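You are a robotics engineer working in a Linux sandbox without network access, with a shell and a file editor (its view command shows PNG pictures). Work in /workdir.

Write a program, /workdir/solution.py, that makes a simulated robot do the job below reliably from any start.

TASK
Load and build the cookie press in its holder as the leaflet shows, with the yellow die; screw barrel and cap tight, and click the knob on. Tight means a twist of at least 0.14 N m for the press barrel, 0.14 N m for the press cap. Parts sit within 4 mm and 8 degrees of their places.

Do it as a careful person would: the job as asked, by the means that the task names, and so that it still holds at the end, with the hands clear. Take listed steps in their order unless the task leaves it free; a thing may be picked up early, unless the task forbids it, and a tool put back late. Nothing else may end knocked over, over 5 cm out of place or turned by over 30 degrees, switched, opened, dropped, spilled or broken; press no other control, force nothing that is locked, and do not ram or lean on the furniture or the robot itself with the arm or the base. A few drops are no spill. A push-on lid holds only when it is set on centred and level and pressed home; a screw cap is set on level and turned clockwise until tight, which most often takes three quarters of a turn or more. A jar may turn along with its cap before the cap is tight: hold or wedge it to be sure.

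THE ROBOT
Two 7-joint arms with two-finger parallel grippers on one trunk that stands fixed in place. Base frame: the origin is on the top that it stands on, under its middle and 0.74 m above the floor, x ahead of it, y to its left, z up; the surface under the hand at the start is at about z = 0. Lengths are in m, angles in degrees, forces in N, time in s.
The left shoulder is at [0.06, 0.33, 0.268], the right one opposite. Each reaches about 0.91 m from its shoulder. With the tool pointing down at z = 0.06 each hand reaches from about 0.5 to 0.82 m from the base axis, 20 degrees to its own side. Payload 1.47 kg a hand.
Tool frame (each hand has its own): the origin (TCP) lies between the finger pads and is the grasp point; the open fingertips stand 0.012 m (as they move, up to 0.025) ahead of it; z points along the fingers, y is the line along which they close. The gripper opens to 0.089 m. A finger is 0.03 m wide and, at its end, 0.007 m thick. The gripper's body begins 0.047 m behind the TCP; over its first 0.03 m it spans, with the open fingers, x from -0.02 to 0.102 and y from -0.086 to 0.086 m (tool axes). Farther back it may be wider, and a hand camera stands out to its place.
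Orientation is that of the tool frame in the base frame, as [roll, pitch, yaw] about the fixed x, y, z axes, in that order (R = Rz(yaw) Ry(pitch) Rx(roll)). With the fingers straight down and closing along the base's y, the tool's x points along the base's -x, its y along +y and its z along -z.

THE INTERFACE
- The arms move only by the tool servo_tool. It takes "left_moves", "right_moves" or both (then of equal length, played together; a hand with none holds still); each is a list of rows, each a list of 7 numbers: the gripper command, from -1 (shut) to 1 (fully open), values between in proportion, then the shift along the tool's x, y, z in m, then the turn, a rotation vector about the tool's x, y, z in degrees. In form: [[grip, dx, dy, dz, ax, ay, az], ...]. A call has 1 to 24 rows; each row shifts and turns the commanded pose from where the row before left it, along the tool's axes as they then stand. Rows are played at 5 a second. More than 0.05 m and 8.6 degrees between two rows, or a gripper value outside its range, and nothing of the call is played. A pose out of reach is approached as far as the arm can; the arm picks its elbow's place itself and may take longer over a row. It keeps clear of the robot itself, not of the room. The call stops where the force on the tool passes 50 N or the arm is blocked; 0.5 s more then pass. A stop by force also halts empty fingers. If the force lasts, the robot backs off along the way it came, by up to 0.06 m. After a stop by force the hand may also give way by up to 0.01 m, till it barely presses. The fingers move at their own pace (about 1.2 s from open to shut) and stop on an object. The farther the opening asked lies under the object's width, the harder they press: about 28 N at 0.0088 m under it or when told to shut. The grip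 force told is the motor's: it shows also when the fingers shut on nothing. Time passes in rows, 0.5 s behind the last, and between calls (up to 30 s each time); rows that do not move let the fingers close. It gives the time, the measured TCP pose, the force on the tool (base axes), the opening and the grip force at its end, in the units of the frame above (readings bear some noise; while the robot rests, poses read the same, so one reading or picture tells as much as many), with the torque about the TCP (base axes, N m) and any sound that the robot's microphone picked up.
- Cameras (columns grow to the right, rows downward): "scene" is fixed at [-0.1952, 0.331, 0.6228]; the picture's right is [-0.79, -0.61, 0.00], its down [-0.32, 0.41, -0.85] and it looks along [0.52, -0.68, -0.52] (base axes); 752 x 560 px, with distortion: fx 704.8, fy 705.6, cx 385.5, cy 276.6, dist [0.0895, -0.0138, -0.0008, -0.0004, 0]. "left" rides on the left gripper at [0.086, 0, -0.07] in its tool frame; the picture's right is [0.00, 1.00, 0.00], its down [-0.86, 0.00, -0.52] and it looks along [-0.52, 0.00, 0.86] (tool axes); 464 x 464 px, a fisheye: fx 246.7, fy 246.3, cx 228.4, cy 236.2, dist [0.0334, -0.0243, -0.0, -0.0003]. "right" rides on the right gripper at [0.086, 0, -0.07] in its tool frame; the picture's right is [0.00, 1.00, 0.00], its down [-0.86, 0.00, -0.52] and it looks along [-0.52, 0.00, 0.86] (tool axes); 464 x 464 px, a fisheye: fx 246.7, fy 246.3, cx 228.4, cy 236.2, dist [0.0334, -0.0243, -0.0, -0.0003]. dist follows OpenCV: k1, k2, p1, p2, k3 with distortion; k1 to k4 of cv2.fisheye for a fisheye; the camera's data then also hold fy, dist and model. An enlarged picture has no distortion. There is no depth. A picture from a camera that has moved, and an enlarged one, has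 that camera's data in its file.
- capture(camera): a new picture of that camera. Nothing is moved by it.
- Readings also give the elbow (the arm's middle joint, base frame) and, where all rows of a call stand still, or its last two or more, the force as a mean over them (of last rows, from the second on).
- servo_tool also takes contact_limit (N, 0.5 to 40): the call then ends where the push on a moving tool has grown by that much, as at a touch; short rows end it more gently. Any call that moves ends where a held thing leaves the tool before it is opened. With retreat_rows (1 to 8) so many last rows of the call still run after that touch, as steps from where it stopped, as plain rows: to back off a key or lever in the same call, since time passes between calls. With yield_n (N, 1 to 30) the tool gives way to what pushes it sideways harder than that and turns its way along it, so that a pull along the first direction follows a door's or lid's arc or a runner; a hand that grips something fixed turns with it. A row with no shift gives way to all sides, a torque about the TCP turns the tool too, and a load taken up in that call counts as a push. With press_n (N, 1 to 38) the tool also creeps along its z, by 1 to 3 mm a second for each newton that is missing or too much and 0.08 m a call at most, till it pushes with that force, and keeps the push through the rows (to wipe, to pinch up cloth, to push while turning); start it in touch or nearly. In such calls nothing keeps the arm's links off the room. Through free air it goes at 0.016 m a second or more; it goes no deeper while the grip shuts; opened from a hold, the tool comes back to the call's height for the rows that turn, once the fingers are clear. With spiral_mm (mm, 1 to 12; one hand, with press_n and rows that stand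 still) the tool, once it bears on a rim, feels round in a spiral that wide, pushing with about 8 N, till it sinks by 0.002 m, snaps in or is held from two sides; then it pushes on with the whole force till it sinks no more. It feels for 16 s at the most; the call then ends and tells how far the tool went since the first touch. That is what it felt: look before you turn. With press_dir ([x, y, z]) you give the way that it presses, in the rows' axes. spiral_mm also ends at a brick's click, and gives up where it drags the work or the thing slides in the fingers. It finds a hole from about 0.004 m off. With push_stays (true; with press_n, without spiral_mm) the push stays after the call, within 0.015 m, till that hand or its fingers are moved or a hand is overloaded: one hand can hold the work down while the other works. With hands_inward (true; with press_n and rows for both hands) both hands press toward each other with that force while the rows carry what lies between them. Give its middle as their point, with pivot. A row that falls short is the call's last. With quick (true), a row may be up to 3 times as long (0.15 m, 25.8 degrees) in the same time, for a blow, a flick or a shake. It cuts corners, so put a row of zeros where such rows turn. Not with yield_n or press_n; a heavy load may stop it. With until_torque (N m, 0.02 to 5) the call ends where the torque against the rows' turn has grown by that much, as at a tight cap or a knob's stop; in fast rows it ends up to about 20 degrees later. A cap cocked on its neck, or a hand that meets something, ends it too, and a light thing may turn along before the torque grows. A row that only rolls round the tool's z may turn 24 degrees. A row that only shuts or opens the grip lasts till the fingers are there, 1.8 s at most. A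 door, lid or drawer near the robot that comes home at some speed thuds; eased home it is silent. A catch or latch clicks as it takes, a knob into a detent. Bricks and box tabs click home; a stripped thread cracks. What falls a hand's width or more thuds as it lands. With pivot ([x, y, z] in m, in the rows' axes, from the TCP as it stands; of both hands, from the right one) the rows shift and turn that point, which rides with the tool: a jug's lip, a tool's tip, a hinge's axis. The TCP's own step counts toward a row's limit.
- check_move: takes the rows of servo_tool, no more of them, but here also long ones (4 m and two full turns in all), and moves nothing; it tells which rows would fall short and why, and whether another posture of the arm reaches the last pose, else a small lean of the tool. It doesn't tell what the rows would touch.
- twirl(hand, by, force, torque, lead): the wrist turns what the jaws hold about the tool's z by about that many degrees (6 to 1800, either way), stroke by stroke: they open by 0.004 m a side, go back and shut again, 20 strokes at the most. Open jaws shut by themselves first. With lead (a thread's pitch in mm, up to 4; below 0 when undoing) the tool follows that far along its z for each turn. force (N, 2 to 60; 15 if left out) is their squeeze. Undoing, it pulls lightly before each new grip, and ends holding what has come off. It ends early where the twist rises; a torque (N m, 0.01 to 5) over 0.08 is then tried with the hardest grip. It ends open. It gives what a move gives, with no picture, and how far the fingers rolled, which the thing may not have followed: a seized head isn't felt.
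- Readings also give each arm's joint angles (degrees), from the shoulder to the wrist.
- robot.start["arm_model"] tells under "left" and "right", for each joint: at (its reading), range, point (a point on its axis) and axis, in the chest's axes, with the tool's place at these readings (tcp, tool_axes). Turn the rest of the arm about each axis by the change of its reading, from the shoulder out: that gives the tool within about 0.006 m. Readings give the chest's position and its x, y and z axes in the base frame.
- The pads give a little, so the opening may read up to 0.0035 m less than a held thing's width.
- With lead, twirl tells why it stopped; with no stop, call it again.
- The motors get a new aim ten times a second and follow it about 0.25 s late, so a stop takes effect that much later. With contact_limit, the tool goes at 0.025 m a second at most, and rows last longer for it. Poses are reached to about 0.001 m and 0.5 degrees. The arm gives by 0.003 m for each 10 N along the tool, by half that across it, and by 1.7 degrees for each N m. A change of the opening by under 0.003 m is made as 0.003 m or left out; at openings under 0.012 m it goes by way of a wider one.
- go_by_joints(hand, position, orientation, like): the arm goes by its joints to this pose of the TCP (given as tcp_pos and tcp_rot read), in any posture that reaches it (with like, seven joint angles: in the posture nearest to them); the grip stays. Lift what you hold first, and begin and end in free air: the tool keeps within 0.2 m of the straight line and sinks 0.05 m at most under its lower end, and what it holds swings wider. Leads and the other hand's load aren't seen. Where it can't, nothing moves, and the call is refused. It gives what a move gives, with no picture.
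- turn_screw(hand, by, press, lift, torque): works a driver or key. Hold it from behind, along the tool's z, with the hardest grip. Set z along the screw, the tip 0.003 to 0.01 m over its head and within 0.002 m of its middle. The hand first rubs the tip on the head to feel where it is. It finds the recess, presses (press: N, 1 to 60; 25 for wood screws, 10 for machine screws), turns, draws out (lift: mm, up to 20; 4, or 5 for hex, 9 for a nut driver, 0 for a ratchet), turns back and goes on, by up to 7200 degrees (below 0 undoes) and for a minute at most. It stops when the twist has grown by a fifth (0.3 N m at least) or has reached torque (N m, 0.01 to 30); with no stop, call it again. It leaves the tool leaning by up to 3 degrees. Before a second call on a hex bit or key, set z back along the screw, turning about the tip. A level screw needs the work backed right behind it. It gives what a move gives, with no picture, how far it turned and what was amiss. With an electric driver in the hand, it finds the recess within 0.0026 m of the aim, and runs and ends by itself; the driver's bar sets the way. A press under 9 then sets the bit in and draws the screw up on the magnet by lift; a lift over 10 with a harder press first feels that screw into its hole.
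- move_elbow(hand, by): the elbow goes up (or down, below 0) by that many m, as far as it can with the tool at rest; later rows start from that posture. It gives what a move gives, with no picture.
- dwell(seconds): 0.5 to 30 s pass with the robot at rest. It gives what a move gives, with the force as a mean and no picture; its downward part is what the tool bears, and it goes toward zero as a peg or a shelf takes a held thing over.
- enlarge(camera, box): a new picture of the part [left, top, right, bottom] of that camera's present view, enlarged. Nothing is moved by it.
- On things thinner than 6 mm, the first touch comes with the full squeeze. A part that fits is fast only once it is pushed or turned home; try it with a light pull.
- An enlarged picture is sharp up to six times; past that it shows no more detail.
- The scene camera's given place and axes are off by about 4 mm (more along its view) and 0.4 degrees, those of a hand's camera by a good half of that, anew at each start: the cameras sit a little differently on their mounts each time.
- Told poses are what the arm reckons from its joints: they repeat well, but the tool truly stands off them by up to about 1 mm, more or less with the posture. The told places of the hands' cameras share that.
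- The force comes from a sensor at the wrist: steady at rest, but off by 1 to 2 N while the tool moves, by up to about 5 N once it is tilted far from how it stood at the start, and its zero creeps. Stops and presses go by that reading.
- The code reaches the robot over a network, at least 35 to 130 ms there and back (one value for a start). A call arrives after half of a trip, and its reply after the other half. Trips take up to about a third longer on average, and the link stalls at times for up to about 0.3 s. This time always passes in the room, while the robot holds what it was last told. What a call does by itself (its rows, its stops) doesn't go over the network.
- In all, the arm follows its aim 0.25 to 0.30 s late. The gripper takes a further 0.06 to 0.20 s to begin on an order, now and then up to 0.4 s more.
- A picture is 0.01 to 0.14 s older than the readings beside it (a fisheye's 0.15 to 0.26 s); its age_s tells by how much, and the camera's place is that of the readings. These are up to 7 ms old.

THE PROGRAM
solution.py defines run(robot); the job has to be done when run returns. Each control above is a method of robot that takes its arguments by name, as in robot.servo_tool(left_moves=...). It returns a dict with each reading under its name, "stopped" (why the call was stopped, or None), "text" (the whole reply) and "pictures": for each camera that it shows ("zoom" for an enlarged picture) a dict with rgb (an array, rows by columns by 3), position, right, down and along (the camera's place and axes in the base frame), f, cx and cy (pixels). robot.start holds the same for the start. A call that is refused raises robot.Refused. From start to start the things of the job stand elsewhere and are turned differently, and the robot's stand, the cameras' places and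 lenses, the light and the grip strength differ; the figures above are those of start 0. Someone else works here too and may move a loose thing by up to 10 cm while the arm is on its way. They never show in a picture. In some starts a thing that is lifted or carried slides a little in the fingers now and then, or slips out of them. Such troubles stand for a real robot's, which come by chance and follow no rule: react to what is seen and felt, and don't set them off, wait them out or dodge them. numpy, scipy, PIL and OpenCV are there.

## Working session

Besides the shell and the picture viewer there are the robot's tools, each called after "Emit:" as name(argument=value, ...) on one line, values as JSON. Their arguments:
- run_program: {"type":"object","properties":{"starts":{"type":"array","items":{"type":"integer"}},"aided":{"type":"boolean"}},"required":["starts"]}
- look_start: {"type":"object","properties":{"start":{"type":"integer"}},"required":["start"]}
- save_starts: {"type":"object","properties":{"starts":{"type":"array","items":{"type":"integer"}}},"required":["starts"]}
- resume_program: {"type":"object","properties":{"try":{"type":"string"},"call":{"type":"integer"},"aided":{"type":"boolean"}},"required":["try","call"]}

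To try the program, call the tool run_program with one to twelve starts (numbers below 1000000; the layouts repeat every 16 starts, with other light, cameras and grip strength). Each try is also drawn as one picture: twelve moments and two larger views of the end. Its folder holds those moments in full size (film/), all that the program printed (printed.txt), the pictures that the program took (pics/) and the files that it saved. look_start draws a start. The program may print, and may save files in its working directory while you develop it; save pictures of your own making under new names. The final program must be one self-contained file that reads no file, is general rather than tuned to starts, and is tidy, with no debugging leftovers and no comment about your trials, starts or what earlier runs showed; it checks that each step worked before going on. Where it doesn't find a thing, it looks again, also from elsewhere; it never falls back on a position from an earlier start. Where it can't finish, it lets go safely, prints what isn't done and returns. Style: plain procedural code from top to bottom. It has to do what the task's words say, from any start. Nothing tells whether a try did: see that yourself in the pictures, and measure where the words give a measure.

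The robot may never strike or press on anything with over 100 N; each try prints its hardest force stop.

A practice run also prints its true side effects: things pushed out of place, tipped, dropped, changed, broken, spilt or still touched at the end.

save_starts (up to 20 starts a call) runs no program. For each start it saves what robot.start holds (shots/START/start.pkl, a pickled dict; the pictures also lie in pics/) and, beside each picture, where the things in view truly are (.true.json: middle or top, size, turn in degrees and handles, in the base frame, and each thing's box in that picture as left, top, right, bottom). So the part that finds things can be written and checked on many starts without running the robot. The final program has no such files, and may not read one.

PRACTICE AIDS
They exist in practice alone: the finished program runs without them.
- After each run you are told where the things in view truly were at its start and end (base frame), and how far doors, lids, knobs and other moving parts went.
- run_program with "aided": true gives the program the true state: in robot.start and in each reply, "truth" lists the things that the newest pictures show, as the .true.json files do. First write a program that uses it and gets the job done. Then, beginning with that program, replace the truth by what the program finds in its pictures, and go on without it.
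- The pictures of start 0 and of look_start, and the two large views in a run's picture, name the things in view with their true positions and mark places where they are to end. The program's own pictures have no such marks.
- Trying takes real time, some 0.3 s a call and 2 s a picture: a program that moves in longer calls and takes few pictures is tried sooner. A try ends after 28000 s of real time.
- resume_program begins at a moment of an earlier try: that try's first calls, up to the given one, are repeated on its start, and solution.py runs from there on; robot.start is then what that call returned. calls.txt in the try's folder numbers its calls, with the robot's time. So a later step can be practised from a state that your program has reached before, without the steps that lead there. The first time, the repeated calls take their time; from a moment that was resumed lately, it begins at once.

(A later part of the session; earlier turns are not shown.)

```bash
cd /workdir; ls; wc -l src/*.py; cat src/i_build.py
```

```text
dev
pics
runs
shots
solution.py
src
src_027
src_047
start0
v
   63 src/a_head.py
  185 src/b_arm.py
  133 src/c_move.py
  131 src/d_see.py
  118 src/e_fit.py
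  250 src/f_find.py
  263 src/g_plan.py
  335 src/h_hold.py
  497 src/i_build.py
  130 src/z_debug.py
 2105 total


# ---------------------------------------------------------------- building the press

# For each part, three heights of its underside: the edge that it has to pass, how far down it is carried,
# and below which it is surely past that edge.
WAY_IN = {"ring": (0.021, 0.012, 0.018), "die": (0.034, 0.0315, 0.0335), "barrel": (0.034, 0.031, 0.033),
          "cocoa": (0.113, 0.098, 0.105), "vanilla": (0.113, 0.098, 0.105), "piston": (0.113, 0.080, 0.102),
          "cap": (0.150, 0.112, 0.128), "knob": (0.168, 0.160, 0.162)}
# For each part, a circle (radius, height) on its top that shows from above once it is in place.
IN_VIEW = {"ring": (0.0245, 0.034), "die": (0.015, 0.024), "cocoa": (0.01, 0.052), "vanilla": (0.01, 0.080),
           "piston": (0.014, 0.0895), "cap": (0.02, 0.119), "knob": (0.012, 0.165)}
# For each rigid part, the opening at which the fingertips come down on its top, and that top's height.
TOP = {"ring": (0.044, 0.034), "die": (0.0, 0.024), "barrel": (0.038, 0.113), "cap": (0.03, 0.119),
       "knob": (0.0, 0.165)}
FEEL_ROUND = [np.zeros(3)] * 2 + list(0.0018 * turn(UP, np.arange(0.0, 360, 60))[:, :, 0])
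SCREWED = ("barrel", "cap")
TIGHT = 0.3
TRIES = 16
LIFT = 0.018


def grip_height(name):
    """How far the TCP is above the underside of a part that is held for fitting."""
    return GRIP[name][3] + tip_reach(GRIP[name][0])


def clearing_height(name):
    return max(WAY_IN[name][0] + 0.05, HOVER)


def free_stroke(hand, name, q):
    """How far the hand can turn clockwise at the height for screwing, from the posture on top."""
    p, R, _ = forward(hand, q)
    p[0, 2] = SEAT[name] + grip_height(name)
    q, balls = q[None], hand_balls(GRIP[name][0] + JAW_PLAY)
    for stroke in range(0, 201, 20):
        q, sound = inverse(hand, p, turn(UP, -float(stroke)) @ R, q)
        wrapped = stroke and abs(q[0, 6] - roll) > 90
        if wrapped or not sound[0] or clearance(hand, q, balls, loose_posts(), resting_arm(hand))[0] < 0:
            return stroke - 20
        roll = q[0, 6]
    return 200


def plan_station(hand, name):
    """The posture above the press from which a part goes in, with the tool's axes and its stroke for screwing."""
    p, axes = seated(name, hand)
    R = np.array([tool_axes(yaw) for yaw in grasp_yaws(name, (p, axes))])
    low, top = WAY_IN[name][1], clearing_height(name)
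    p[2] = low + grip_height(name)
    plans = []
    for swivels in ([S["swivel"][hand]], SWIVELS):
        for merit, k, q in ways_down(hand, p, R, GRIP[name][0] + JAW_PLAY, loose_posts(name), (0, top - low), swivels):
            stroke = free_stroke(hand, name, q) if name in SCREWED else 200
            if stroke >= 60:
                plans.append((merit + 5e-5 * stroke, q, R[k], stroke))
        if plans:
            return max(plans, key=lambda plan: plan[0])[1:]
    return None


def underside(hand):
    pose = held_pose(hand)
    return min(pose[0][2], turned_over(S["held"][0], pose)[0][2])


def draw_out(hand, margin):
    """Lifts the held part gently till it is this far above the edge that it went in by."""
    height = WAY_IN[S["held"][0]][0] + margin - underside(hand)
    if height > 0.001:
        rise(hand, height, pace=0.0015)


def lower_at(hand, aside, R, height):
    """Lowers the held part, this far aside of the press's axis, till it touches or its underside is at a height."""
    p = np.r_[S["holder"][hand][:2], 0] + aside - R @ S["held"][1][0]
    align(hand, p + underside(hand) * UP, R)
    move(hand, p + height * UP, R, pace=0.002, contact_limit=3)
    state(hand, 'lowered %s to %.1f' % (S["held"][0], underside(hand) * 1000))  # DEBUG
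    return still_holds(hand)


def measure_slide(hand, R):
    """Sets the held part on the edge of its opening, to feel how far it has slid down in the jaws."""
    name, (origin, axes) = S["held"]
    draw_out(hand, 0.02)
    if lower_at(hand, 0.007 * R[:, 1], R, WAY_IN[name][0] - 0.002):
        slide = underside(hand) - WAY_IN[name][0]
        if slide > 0.002:
            S["held"] = name, (origin - slide * R[2], axes)


def lower_in(hand, R):
    """Lowers the held part into the press; where it catches on an edge, it is tried a little aside."""
    name, hold = S["held"]
    edge, low, past = WAY_IN[name]
    lowest = low - {"cocoa": 0.0, "vanilla": 0.0, "barrel": 0.004}.get(name, 0.005)
    move(hand, np.r_[S["holder"][hand][:2], edge + 0.025] - R @ hold[0], R)
    for k, aside in enumerate(FEEL_ROUND):
        if k == 1 and name in ("ring", "barrel", "knob") and still_holds(hand):
            measure_slide(hand, R)
        if not still_holds(hand):
            return False
        draw_out(hand, 0.004)
        if lower_at(hand, aside, R, lowest) and underside(hand) < past:
            return True
    return False


def twist(hand):
    return S["now"][hand + "_torque"][2]


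def screw(hand, name, R, stroke):
    """Screws the held part down stroke by stroke; tells whether it ends tight."""
    width, axis = GRIP[name][0] + 0.01, seated(name, hand)[0][:2]
    for _ in range(1500 // stroke + 2):
        set_grip(hand, width)
        back = (heading(R[:, 0]) - heading(tool_pose(hand)[1][:, 0]) + 90) % 360 - 90
        play(hand, [[0, 0, 0, 0, 0, -back / 10]] * 10 if back > 8 else [])
        align(hand, np.r_[axis, tool_pose(hand)[0][2]], R)
        zero = twist(hand)
        set_grip(hand, 0.0)
        stopped = play(hand, [[0, 0, 0, 0, 0, 10]] * (stroke // 10 - 2), press_n=4, until_torque=0.14)
        state(hand, 'stroke %.1f' % (underside(hand) * 1000))  # DEBUG
        for _ in range(10 if stopped or twist(hand) - zero > 0.12 else 0):
            if twist(hand) - zero > TIGHT:
                break
            play(hand, [[0, 0, 0, 0, 0, 2]])
            state(hand, '  step')  # DEBUG
        if twist(hand) - zero > 0.8 * TIGHT:
            return True
    return False


def feel_top(hand, name):
    """Feels with the fingertips how far a part's top stands above its right height."""
    width, height = TOP[name]
    p = np.r_[S["holder"][hand][:2], height + tip_reach(width)]
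    set_grip(hand, width)
    move(hand, p + 0.025 * UP)
    move(hand, p - 0.006 * UP, pace=0.0015, contact_limit=3)
    excess = tool_pose(hand)[0][2] - p[2]
    state(hand, 'felt %s %.1f' % (name, excess * 1000))  # DEBUG
    move(hand, p + 0.05 * UP)
    return excess


def is_in_place(hand, name):
    """Looks down into the press for the part's colour where its top should be."""
    centre = seated(name, hand)[0] * [1, 1, 0]
    R = np.array([tool_axes(yaw) for yaw in np.arange(0.0, 360, 20)])
    set_grip(hand, FULL_OPENING)
    if not visit(hand, centre + (clearing_height(name) + 0.03) * UP - R @ S["lens"][hand]["eye"] * [1, 1, 0], R):
        return False
    view = mark_colours(close_view(hand, centre + IN_VIEW[name][1] * UP, 0.045))
    pixels = project(view, centre + solid([IN_VIEW[name]]))[None]
    share = sample(view["grey" if name == "piston" else COLOUR[name]], pixels).mean()
    debug('in place', name, '%.2f' % share)  # DEBUG
    draw(view, name, seated(name, hand), 'place')  # DEBUG
    return share > 0.6


def plan_slanted(name, pose):
    """A way to take a lying part with a leaning hand and stand it straight into the press, in a list."""
    low, tried = WAY_IN[name][1], set()
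    for plan in plan_moving_grasps(name, pose, righting=True):
        hand, lean = plan["hand"], lean_of(pose[1] @ plan["hold"][1].T)
        if (hand, round(lean)) not in tried:
            tried.add((hand, round(lean)))
            R = np.array([tool_axes(yaw, lean + plan["tilt"]) for yaw in np.arange(0.0, 360, 15)])
            p = np.r_[S["holder"][hand][:2], low] - R @ plan["hold"][0]
            ways = ways_down(hand, p, R, plan["width"], all_posts(name), (0, 0.04, clearing_height(name) - low))
            if ways:
                _, k, q = max(ways, key=lambda way: way[0] - 4e-5 * np.abs(way[2] - plan["q"]).sum())
                return [dict(plan, lean=lean, station=(q, R[k], 0))]
    return []


def fitting_plans(name, pose):
    """The ways to take a part in this pose and bring it into the press, best first."""
    if name == "barrel" and abs(pose[1][2, 2]) < 0.9:
        return plan_slanted(name, pose)
    stations = {hand: plan_station(hand, name) for hand in HANDS}
    plans = plan_fitting_grasps(name, pose, [hand for hand in HANDS if stations[hand]])
    return [dict(plan, lean=0.0, station=stations[plan["hand"]]) for plan in plans]


def put_back(hand, lean=0.0):
    """Sets down again a part that couldn't be fitted."""
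    if still_holds(hand):
        draw_out(hand, 0.015)
        rise(hand, max(0.0, clearing_height(S["held"][0]) - underside(hand)))
        if not set_down(hand, lean):
            set_down(hand, lean_of(tool_pose(hand)[1]))


def put_in(name):
    """Fetches a part and lowers it into the press; returns the hand round it, its axes and its stroke, or None."""
    if not make_ready(name, lambda pose: fitting_plans(name, pose)):
        return None
    plan = fitting_plans(name, S["things"][name])[0]
    hand, (q, R, stroke) = plan["hand"], plan["station"]
    if not pick(name, plan):
        return None
    if go(hand, q) and still_holds(hand):
        check_hold(hand)  # DEBUG
        if lower_in(hand, R):
            if name == "barrel" and underside(hand) < WAY_IN[name][1] - 0.0025:
                print("The barrel's thread doesn't take; turning it end for end")
                S["held"] = name, turned_over(name, S["held"][1])
            elif plan["tilt"]:
                let_go(hand, plan["width"])
                return seek_in_press(name)
            else:
                return hand, R, stroke
    put_back(hand, plan["lean"])
    return None


def reach_round(hand, name, excess):
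    """Brings the open jaws round a part that stands this much too high in the press; tells whether they got there."""
    R = tool_pose(hand)[1]
    origin, axes = seated(name, hand)
    p = origin + (excess + grip_height(name)) * UP
    set_grip(hand, GRIP[name][0] + JAW_PLAY)
    if move(hand, p, R, pace=0.004, contact_limit=4):
        rise(hand, 0.05)
        return False
    S["held"] = name, (-grip_height(name) * R[2], R.T @ axes)
    return True


def seek_in_press(name):
    """Goes to a part that stands loose in the press, or may have fallen into it; returns what put_in does."""
    hand = S["active"] if plan_station(S["active"], name) else OTHER[S["active"]]
    station = plan_station(hand, name)
    S["built"].append(name)
    above = station and engage(hand) and go(hand, station[0])
    S["built"].pop()
    if above and name in SCREWED:
        excess = feel_top(hand, name)
        above = -0.004 < excess < 0.012 and reach_round(hand, name, excess)
    return (hand, *station[1:]) if above else None


def take_out(hand, name, excess):
    """Lifts a part that doesn't seat out of the press again. A barrel that sank in loose is upside down."""
    print("The", name, "doesn't seat; taking it out again")
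    if reach_round(hand, name, excess):
        set_grip(hand, 0.0)
        if name == "barrel" and excess < 0.003:
            S["held"] = name, turned_over(name, S["held"][1])
        put_back(hand)


def fit(name):
    """One try at fitting a part; tells whether it is then felt and seen to be in its place."""
    station = put_in(name) if locate(name) else seek_in_press(name)
    if station is None:
        return False
    hand, R, stroke = station
    fast = name not in SCREWED or screw(hand, name, R, stroke)
    let_go(hand, GRIP[name][0] + JAW_PLAY, clearing_height(name) + grip_height(name) - tool_pose(hand)[0][2])
    S["built"].append(name)
    excess = feel_top(hand, name) if name in TOP else 0.0
    if fast and abs(excess) < 0.003 and (name == "barrel" or is_in_place(hand, name)):
        return True
    S["built"].pop()
    if not fast or (name == "ring" and 0.003 < excess < 0.015):
        take_out(hand, name, excess)
    return False


# ---------------------------------------------------------------- the knob

# The knob needs a harder push than the dough under the piston can bear. So one hand lifts the rod,
# the other, the helper, holds it from the side, and the first then presses the knob on.
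ROD_TOP = 0.150
HELPER_HEIGHT = 0.139
HELPER_STANDOFF = 0.07


def rod_pinch(hand):
    """The TCP's place for pinching the top of the rod."""
    return np.r_[S["holder"][hand][:2], ROD_TOP - 0.009 + tip_reach(0.01)]


def away_from_rod(balls):
    """An arm's balls without those of the fingers at the rod, which the other hand has to come close to."""
    return balls[np.linalg.norm(balls[:, :3] - np.r_[S["holder"]["right"][:2], ROD_TOP], axis=1) > 0.06]


def plan_handover(hand):
    """Poses in which this hand holds the rod from above and the other one from the side, best first."""
    helper, lifted, plans = OTHER[hand], rod_pinch(hand) + LIFT * UP, []
    R = np.array([tool_axes(yaw, -89.0) for yaw in np.arange(0.0, 360, 15)])
    p = np.r_[S["holder"][helper][:2], HELPER_HEIGHT] - 0.01 * R[:, :, 2]
    index, q = postures(helper, p, R)
    start, sound = inverse(helper, (p - HELPER_STANDOFF * R[:, :, 2])[index], R[index], q)
    for k, holding, standing in zip(index[sound], q[sound], start[sound]):
        S["helper"] = away_from_rod(robot_balls(helper, holding, 0.03))
        axes = tool_axes(heading(R[k, :, 2]))
        for merit, _, above in ways_down(hand, lifted, axes[None], 0.03, loose_posts("knob"), (0, 0.06))[:1]:
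            builder = away_from_rod(robot_balls(hand, inverse(hand, lifted, axes[None], above[None])[0][0], 0.01))
            room = clearance(helper, [holding, standing], hand_balls(0.03), loose_posts(), builder).min()
            if room > 0:
                plans.append({"merit": merit + min(room, 0.012) - 4e-5 * abs(holding[2]),
                              "hand": hand, "q": above, "R": axes,
                              "helper": berth(helper, holding, 0.03), "standing": standing, "grip": (p[k], R[k])})
    S["helper"] = None
    return sorted(plans, key=lambda plan: -plan["merit"])


def knob_grasps(plan, pose):
    """The ways to take the knob while the helper holds the rod, without a wide swing of the arm."""
    helper, S["helper"] = S["helper"], plan["helper"]
    grasps = plan_fitting_grasps("knob", pose, [plan["hand"]])
    S["helper"] = helper
    return [grasp for grasp in grasps if np.abs(grasp["q"] - plan["q"])[:6].max() < 80]


def hand_rod_over(plan):
    """Lifts the piston off the dough and leaves its rod in the helper's jaws, with the top end free."""
    hand, helper = plan["hand"], OTHER[plan["hand"]]
    if not engage(hand):
        return False
    set_grip(hand, 0.03)
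    set_grip(helper, 0.03)
    S["helper"] = plan["helper"]
    if not (go(hand, plan["q"]) and go(helper, plan["standing"])):
        return False
    align(hand, rod_pinch(hand) + 0.03 * UP, plan["R"])
    if move(hand, rod_pinch(hand), plan["R"], pace=0.002, contact_limit=3):
        return False
    set_grip(hand, 0.0)
    state(hand, 'rod pinched')  # DEBUG
    if not holds(hand, "piston") or move(hand, rod_pinch(hand) + LIFT * UP, plan["R"], pace=0.003, contact_limit=5):
        return False
    state(hand, 'rod lifted')  # DEBUG
    p, R = plan["grip"]
    align(helper, p - 0.05 * R[:, 2], R)
    snap(helper, np.r_[S["holder"][helper][:2], 0.145])  # DEBUG
    if move(helper, p, R, pace=0.004, contact_limit=4):
        state(helper, 'helper stopped')  # DEBUG
        return False
    align(helper, p, R)
    state(helper, 'helper in')  # DEBUG
    set_grip(helper, 0.0)
    state(helper, 'helper shut')  # DEBUG
    if not holds(helper, "piston"):
        return False
    set_grip(hand, 0.03)
    rise(hand, 0.06)
    state(helper, 'helper alone')  # DEBUG
    snap(hand, np.r_[S["holder"][hand][:2], 0.16])  # DEBUG
    return holds(helper, "piston")


def set_knob_on(plan):
    """Fetches the knob and sets it loosely on the held rod; where it slips out over the rod, it may be on it too."""
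    hand = plan["hand"]
    for _ in range(3):
        grasps = knob_grasps(plan, S["things"]["knob"]) if "knob" in S["things"] else []
        if not grasps:
            break
        if pick("knob", grasps[0]) and go(hand, plan["q"]) and still_holds(hand):
            if lower_in(hand, plan["R"]) or not S["held"]:
                let_go(hand, GRIP["knob"][0] + JAW_PLAY, 0.04)
                return True
        put_back(hand)
    return False


def click_knob(hand):
    """Presses on the knob's top with the shut fingers till it clicks."""
    top = np.r_[S["holder"][hand][:2], TOP["knob"][1] + LIFT + tip_reach(0.0)]
    set_grip(hand, 0.0)
    move(hand, top + 0.012 * UP)
    if not move(hand, top - 0.008 * UP, pace=0.0015, contact_limit=3):
        return False
    state(hand, 'knob top %.1f' % ((tool_pose(hand)[0] - top)[2] * 1000))  # DEBUG
    for force in (14, 18, 22, 26, 30):
        play(hand, np.zeros((8, 6)), press_n=force)
        state(hand, 'press %.1f' % ((tool_pose(hand)[0] - top)[2] * 1000))  # DEBUG
        state(OTHER[hand], '   helper')  # DEBUG
        if "snap" in str(S["now"].get("heard")):
            return True
    return False


def withdraw_helper(plan):
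    """Opens the helper's jaws wider than the knob and draws them back; tells whether they are clear of the rod."""
    helper = OTHER[plan["hand"]]
    p, R = plan["grip"]
    set_grip(helper, GRIP["knob"][0] + JAW_PLAY)
    for _ in range(4):
        if np.linalg.norm(tool_pose(helper)[0] - p) > HELPER_STANDOFF - 0.01:
            return True
        move(helper, p - HELPER_STANDOFF * R[:, 2], R, pace=0.005, contact_limit=8)
    return False


def fit_knob():
    """One try at clicking the knob on; tells whether it is then felt and seen to be in its place."""
    plans = sorted(plan_handover("right")[:6] + plan_handover("left")[:6], key=lambda plan: -plan["merit"])
    if not (plans and make_ready("knob", lambda pose: any(knob_grasps(plan, pose) for plan in plans))):
        return False
    plan = next(plan for plan in plans if knob_grasps(plan, S["things"]["knob"]))
    hand = plan["hand"]
    debug('handover', hand, np.round(plan["q"]), np.round(plan["standing"]), plan["merit"])  # DEBUG
    clicked = hand_rod_over(plan) and set_knob_on(plan) and click_knob(hand)
    if clicked:
        rise(hand, 0.015, pace=0.003)
        if reach_round(hand, "knob", LIFT + 0.002):
            set_grip(hand, 0.0)
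    free = withdraw_helper(plan)
    if free and clicked and still_holds(hand):
        move(hand, tool_pose(hand)[0] - (LIFT + 0.008) * UP, pace=0.0015, contact_limit=2)
        state(hand, 'knob down %.1f' % (underside(hand) * 1000))  # DEBUG
    if clicked or not S["held"]:
        let_go(hand, GRIP["knob"][0] + JAW_PLAY, 0.06)
    if not free:
        raise RuntimeError("the helping hand can't get clear of the rod")
    S["helper"] = None
    engage(hand)
    put_back(hand)
    S["built"].append("knob")
    if not (clicked and is_in_place(hand, "knob")):
        S["built"].pop()
    return "knob" in S["built"]


# ---------------------------------------------------------------- the job

def take_stock(robot):
    """Starts the program's knowledge from the robot's own data."""
    S.clear()
    S.update(
        robot=robot, now=robot.start, random=np.random.default_rng(0),
        grip=dict.fromkeys(HANDS, 1.0),  # the gripper commands in force
        active="right",  # the hand that works
        held=None,  # the part in that hand, with its pose in the tool frame
        helper=None,  # the room that the other arm takes while it holds the rod
        shunned={hand: [] for hand in HANDS},  # postures that didn't work
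        offset=dict.fromkeys(HANDS, np.zeros(6)),  # the cameras' mounting errors
        table={},  # the table's colour in each camera
        holder={},  # the holder's (x, y, yaw) as each hand reckons it
        swivel={},  # the elbow's swivel at which each hand measured it
        things={},  # the poses of the loose parts
        built=[],  # the parts that are in the press
        clutter=[],  # whatever else stands on the table
        foreign=[],  # the clutter at a time when no part was missing
        blanks=[],  # places where a close look didn't find the part
        leaflets=[])
    S["arm"] = {hand: learn_arm(hand) for hand in HANDS}
    S["lens"] = {hand: learn_lens(hand) for hand in HANDS}
    # Until the walls have been seen, they are taken to be close; no route goes nearer to them than its start.
    balls = robot_balls("right", posture("right"))
    side = max((balls[:, 1] - balls[:, 3]).min() - 0.02, -0.47)
    S["walls"] = [np.array([[0, 1, 0, side]]), np.array([[-1, 0, 0, -0.52]])]


def build_press():
    """Fits the parts in their order, as far as it gets, and takes the hands out of the way."""
    if any(survey(stray) for stray in STRAYS):
        for name in GRIP:
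            S.update(shunned={hand: [] for hand in HANDS}, failed=[], blanks=[], looks=0)
            if not any(fit_knob() if name == "knob" else fit(name) for _ in range(TRIES)):
                break
    put_back(S["active"])
    for hand in (S["active"], OTHER[S["active"]]):
        park(hand)


def let_go_safely():
    """Lowers whatever is still held till it rests, and opens the jaws."""
    hand = S["active"]
    if S["held"]:
        move(hand, tool_pose(hand)[0] - underside(hand) * UP, pace=0.005, contact_limit=2)
        let_go(hand, GRIP[S["held"][0]][0] + JAW_PLAY)
    if S["helper"] is not None:
        for hand in HANDS:
            set_grip(hand, GRIP["knob"][0] + JAW_PLAY)


def run(robot):
    take_stock(robot)
    try:
        build_press()
    except Exception as trouble:
        debug('TROUBLE', __import__('traceback').format_exc())  # DEBUG
        print("Had to stop:", trouble)
    let_go_safely()
    missing = [name for name in GRIP if name not in S["built"]]
    print("Not fitted: " + ", ".join(missing) if missing else "The press is built.")
```

```bash
cd /workdir; cat src/h_hold.py
```

```text
# ---------------------------------------------------------------- looking round

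# Where each hand takes its pictures of the table from, and at which yaws.
LOOKOUTS = {"right": ((0.30, -0.28, 0.32), (150, 90, 0, -90)), "left": ((0.27, -0.02, 0.32), (-170, -90, 0, 90))}
# How far from those places the first, second and third look may be taken.
STRAYS = (0.0, 0.06, 0.12)
MOST_LOOKS = 16


def go(hand, q):
    """Takes an arm, with what it holds, to a posture."""
    balls = hand_balls(opening(hand))
    if S["held"] and hand == S["active"]:
        balls = np.r_[balls, part_balls(*S["held"])]
    return travel(hand, q, balls, all_posts())


def park(hand):
    return np.abs(posture(hand) - PARKED[hand]).max() < 10 or go(hand, PARKED[hand])


def engage(hand):
    """Makes this hand the one that works, with the other out of its way."""
    S["active"] = hand
    return S["helper"] is not None or park(OTHER[hand])


def visit(hand, p, R, swivels=SWIVELS):
    """Takes the open hand to the best of some poses."""
    ways = ways_down(hand, p, R, FULL_OPENING, all_posts(), rises=(0,), swivels=swivels)
    return bool(ways) and go(hand, ways[0][2])


def look_round(hand, stray):
    """Pictures of the table by one hand, from places up to stray away from the usual one."""
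    place, yaws = LOOKOUTS[hand]
    views = []
    if engage(hand):
        set_grip(hand, FULL_OPENING)
        for yaw in yaws:
            p = place + stray * S["random"].uniform(-1, 1, 3) * [1, 1, 0]
            if any(visit(hand, p, tool_axes(yaw + aside)[None]) for aside in (0.0, -25.0, 25.0)):
                views.append(wide_view(hand))
    return views


def read_table(views):
    """Notes where the loose parts and the other things stand; parts still in their places aren't searched for."""
    press = np.concatenate([np.zeros((0, 4))] + [part_balls(name, seated(name)) for name in S["built"]])
    for view in views:
        keep_to_worktop(mark_colours(view))
        view["clear"] *= unhidden(view, press)
    S["things"] = {name: pose for name, pose in S["things"].items() if is_there(views, name, pose)}
    for view in views:
        for name, (p, R) in S["things"].items():
            for body in pieces(name):
                pixels = project(view, body @ R.T + p).round().astype(np.int32)
                cv2.fillConvexPoly(view["clear"], cv2.convexHull(pixels), 0)
    S["things"].update(find_things([name for name in GRIP if name not in S["built"] + list(S["things"])], views))
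    S["clutter"] = []
    S["clutter"] = find_clutter(views)
    debug('things', ' '.join('%s %.0f %.0f %.0f;' % (n, *(middle_of(n, p)[:2] * 1000), p[1][2, 2]) for n, p in S['things'].items()))  # DEBUG


def locate(name):
    """Makes sure that a part's place is known, looking again from other places if it isn't."""
    for stray in STRAYS:
        if name not in S["things"] and S["looks"] < MOST_LOOKS:
            print("Looking for the", name)
            S["looks"] += 1
            read_table([view for hand in (S["active"], OTHER[S["active"]]) for view in look_round(hand, stray)])
    return name in S["things"]


def calibrate(hand, holder):
    """Measures the holder's place and the camera's mounting error together, from four sides."""
    p = np.r_[holder[:2], 0.125]
    R = np.array([tool_axes(yaw) for yaw in np.arange(0.0, 360, 15)])
    choices = {s: ways_down(hand, p, R, FULL_OPENING, all_posts(), (-0.07, 0.12, 0), [s]) for s in SWIVELS}
    swivel = max(SWIVELS, key=lambda s: len(choices[s]) - abs(s) / 10)
    ways = sorted((q for _, _, q in choices[swivel]), key=lambda q: q[6])
    if not (ways and engage(hand)):
        return False
    views = []
    for k in np.linspace(0, len(ways) - 1, 8).astype(int)[1::2]:
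        if go(hand, ways[k]):
            views.append(close_view(hand, p * [1, 1, 0.1], 0.08))
    fit = np.r_[holder, S["offset"][hand]]
    for _ in range(2):
        fit = fit_holder([corrected(view, fit[3:]) for view in views if view], fit[:3], fit[3:])
        if fit is None:
            return False
    S["holder"][hand], S["offset"][hand], S["swivel"][hand] = fit[:3], fit[3:], swivel
    return True


def survey(stray):
    """Finds the room, the holder and the parts, and calibrates both hands."""
    S["headroom"] = 0.27
    views = []
    for hand in HANDS:
        seen = look_round(hand, stray)
        if not seen:
            return False
        S["table"][hand] = table_colour(seen)
        views += [mark_colours(view) for view in seen]
        find_room(views)
    S["things"] = find_things(list(BODY), [keep_to_worktop(view) for view in views])
    if "holder" not in S["things"]:
        return False
    p, R = S["things"].pop("holder")
    S["holder"] = dict.fromkeys(HANDS, np.r_[p[:2], heading(R[:, 0])])
    S["worktop"] &= np.any(np.abs((GRID - p) @ R[:, :2]) > [0.043, 0.053], axis=2)
    S["headroom"] = 0.095
    if not all(calibrate(hand, S["holder"][hand]) for hand in (S["active"], OTHER[S["active"]])):
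        return False
    views = [corrected(view, S["offset"][view["hand"]]) for view in views]
    S["things"] = {}
    read_table([{key: value for key, value in view.items() if key != "cells"} for view in views])
    if len(S["things"]) == len(GRIP):
        S["foreign"] = S["clutter"]
    return True


# ---------------------------------------------------------------- taking and setting down

def look_closely(hand, name, pose, margin):
    return close_view(hand, middle_of(name, pose), np.linalg.norm(np.ptp(BODY[name], axis=0)) / 2 + margin)


def features(view, name, pose):
    """A part's convex pieces, and the circle on the end face that is turned toward the camera."""
    facing = unit(view["eye"] - middle_of(name, pose)) @ pose[1][:, 2]
    face = [solid([FACES[name][int(facing > 0)]])] if name in FACES and abs(facing) > 0.35 else []
    return pieces(name) + face


def exact_pose(view, name, score, pose):
    """Fits a part's outline from a rough pose with this overlap; returns the support and the pose."""
    if score < 0.25:
        return 0.0, pose
    turns = [UP] if name == "ring" or abs(pose[1][2, 2]) < 0.9 else []
    pose, support = fit_outline(view, features(view, name, pose), pose, np.eye(3)[:2], turns)
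    debug('inspect', name, 'score %.2f support %.2f' % (score, support), np.round(middle_of(name, pose) * 1000, 1), 'up %.1f' % pose[1][2, 2])  # DEBUG
    return support, pose


def recognise(view, name, expected):
    """The pose that explains a close picture of a part best, with its support; the expected attitude is favoured."""
    support, pose = exact_pose(view, name, *match([view], name, expected))
    fits = [(support + 0.05, pose)]
    if support < 0.8:
        tries = [match([view], name, on_table(name, middle_of(name, expected), R)) for R in resting_attitudes(name)]
        tries.sort(key=lambda t: -t[0])
        for up, count in ((1, 2), (-1, 2), (0, 4)):
            fits += [exact_pose(view, name, *t) for t in [t for t in tries if round(t[1][1][2, 2]) == up][:count]]
    return max(fits, key=lambda fit: fit[0])


def inspect(hand, name, expected):
    """A part's exact pose on the table, from a close look at where it should be; None if it isn't there."""
    view = look_closely(hand, name, expected, 0.04 if name == "piston" else 0.02)
    if view is None:
        return None
    support, pose = recognise(keep_to_worktop(mark_colours(view)), name, expected)
    draw(view, name, pose, 'inspect')  # DEBUG
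    if name in ("barrel", "cocoa", "vanilla") and pose[1][:, 2] @ expected[1][:, 2] < -0.5:
        pose = turned_over(name, pose)
    return pose if support > 0.45 else None


def holds(hand, name):
    """Whether the jaws are shut on something as wide as this part, or as the ring across its corners.

    The light grip on dough may take some readings to show.
    """
    for _ in range(8):
        if not -0.006 < opening(hand) - GRIP[name][0] < (0.011 if name == "ring" else 0.008):
            break
        if S["now"][hand + "_finger_force"] > 0.35:
            return True
        call("dwell", seconds=0.5)
    return False


def tool_for(pose, hold):
    """The tool's pose that gives a part, held in this way, this pose."""
    R = pose[1] @ hold[1].T
    return pose[0] - R @ hold[0], R


def held_pose(hand):
    p, R = tool_pose(hand)
    return p + R @ S["held"][1][0], R @ S["held"][1][1]


def rise(hand, height, pace=0.025, up=UP):
    """Lifts the tool; it goes on where it was stopped only because something slipped."""
    p, R = tool_pose(hand)
    if move(hand, p + height * up, R, pace=pace):
        move(hand, p + height * up, R, pace=pace, contact_limit=10)


def let_go(hand, width, height=HOVER):
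    S["held"] = None
    set_grip(hand, width)
    rise(hand, height)


def still_holds(hand):
    """Whether the part is still in the jaws; if it isn't, they open and it counts as lost."""
    if S["held"] and not holds(hand, S["held"][0]):
        print("The", S["held"][0], "has slipped out")
        S["held"] = None
        S["grip"][hand] = 0.0
    return S["held"] is not None


def pick(name, plan):
    """Takes a part off the table. If that fails, the part's place is corrected or forgotten."""
    hand, up = plan["hand"], plan["up"]
    debug('pick', name, hand, 'lean %.0f' % lean_of(S["things"][name][1] @ plan["hold"][1].T), np.round(plan["q"]))  # DEBUG
    if not engage(hand):
        return False
    if opening(hand) > plan["looking"]:
        set_grip(hand, plan["looking"])
    if not go(hand, plan["q"]):
        return False
    set_grip(hand, plan["looking"])
    expected = S["things"].pop(name)
    pose = inspect(hand, name, expected)
    if pose is None:
        S["failed"].append(middle_of(name, expected))
        S["blanks"].append(middle_of(name, expected))
        return False
    # A round part's roll about its own axis doesn't matter.
    if name != "ring" and pose[1][:, 2] @ expected[1][:, 2] > 0.9:
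        pose = pose[0], Rotation.from_rotvec(np.cross(expected[1][:, 2], pose[1][:, 2])).as_matrix() @ expected[1]
    swing = Rotation.from_matrix(pose[1] @ expected[1].T).magnitude()
    if np.linalg.norm(middle_of(name, pose) - middle_of(name, expected)) > 0.005 or swing > 0.2:
        S["things"][name] = pose
        return False
    p, R = tool_for(pose, plan["hold"])
    set_grip(hand, plan["width"])
    align(hand, p + HOVER * up, R)
    if not move(hand, p, R, pace=0.005, contact_limit=4) and align(hand, p, R):
        set_grip(hand, GRIP[name][1])
        state(hand, 'gripped')  # DEBUG
        if holds(hand, name):
            S["held"] = name, plan["hold"]
            rise(hand, HOVER, up=up)
            return still_holds(hand)
        set_grip(hand, plan["width"])
    else:
        S["shunned"][hand].append(plan["q"])
        S["things"][name] = pose
    state(hand, 'missed')  # DEBUG
    print("Missed the", name)
    S["failed"].append(middle_of(name, pose))
    rise(hand, HOVER - (tool_pose(hand)[0] - p) @ up, up=up)
    return False


def anywhere(pose):
    return True


def set_down(hand, lean, suits=anywhere):
    """Sets the held part on a free spot, with the tool at this lean; tells whether the hand is free."""
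    name, hold = S["held"]
    plan = next((plan for plan in ways_to_set_down(hand, name, hold, lean, suits) if go(hand, plan["q"])), None)
    if plan and still_holds(hand):
        check_hold(hand)  # DEBUG
        move(hand, plan["p"] + 0.025 * UP, plan["R"])
        move(hand, plan["p"] - 0.008 * UP, plan["R"], pace=0.002, contact_limit=2)
        state(hand, 'set down %.1f' % ((tool_pose(hand)[0] - plan["p"])[2] * 1000))  # DEBUG
        if still_holds(hand):
            S["things"][name] = plan["pose"]
        let_go(hand, GRIP[name][0] + JAW_PLAY)
    return not still_holds(hand)


def drag(name):
    """Draws a part that can't be taken where it lies a little way into the open, with the shut fingertips on
    its top or in the ring's bore. Its place is then forgotten."""
    plan = plan_drag(name)
    if plan:
        print("Drawing the", name, "into the open")
        hand, q, p, R, shift = plan
        shun(hand, q)
        set_grip(hand, 0.0)
        if engage(hand) and go(hand, q):
            pose = inspect(hand, name, S["things"][name]) or S["things"][name]
            p = p + np.clip(middle_of(name, pose) - middle_of(name, S["things"][name]), -0.008, 0.008)
            steps = [np.zeros(6)] * 4 + [np.r_[R.T @ shift / 20, 0, 0, 0]] * 20
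            if any(move(hand, p + height * UP, R, pace=0.004, contact_limit=2) for height in (0.006, -0.01)):
                play(hand, steps, press_n=4, press_dir=(-R[2]).tolist())
            elif name == "ring":
                play(hand, steps, contact_limit=5)
            state(hand, 'dragged %.1f' % ((tool_pose(hand)[0] - p)[2] * 1000))  # DEBUG
            rise(hand, 0.08, up=-R[:, 2])
    S["things"].pop(name)


def stage(name, suits):
    """Moves a part toward a pose that suits; if it is boxed in, a close neighbour is moved or it is dragged."""
    balls = part_balls(name, S["things"][name])
    gaps = {part: gap_to_posts(balls[None, :, :3], balls[:, 3], part_posts(part, pose))[0]
            for part, pose in S["things"].items()}
    for part in sorted((part for part in gaps if gaps[part] < 0.025), key=lambda part: (part != name, gaps[part])):
        wanted = suits if part == name else anywhere
        plan = plan_staging(part, wanted)
        if plan:
            if pick(part, plan) and not set_down(plan["hand"], plan["lean"], wanted):
                set_down(plan["hand"], plan["lean"] - plan["tilt"])
            return
    drag(name)


def make_ready(name, suits):
    """Brings a part to stand in a pose that suits."""
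    for _ in range(8):
        if S["held"] or not locate(name):
            return False
        failed = np.linalg.norm(np.reshape(S["failed"], (-1, 3)) - middle_of(name, S["things"][name]), axis=1) < 0.015
        if failed.sum() >= 2:
            S["failed"] = []
            drag(name)
        elif suits(S["things"][name]):
            return True
        else:
            stage(name, suits)
    return False
```

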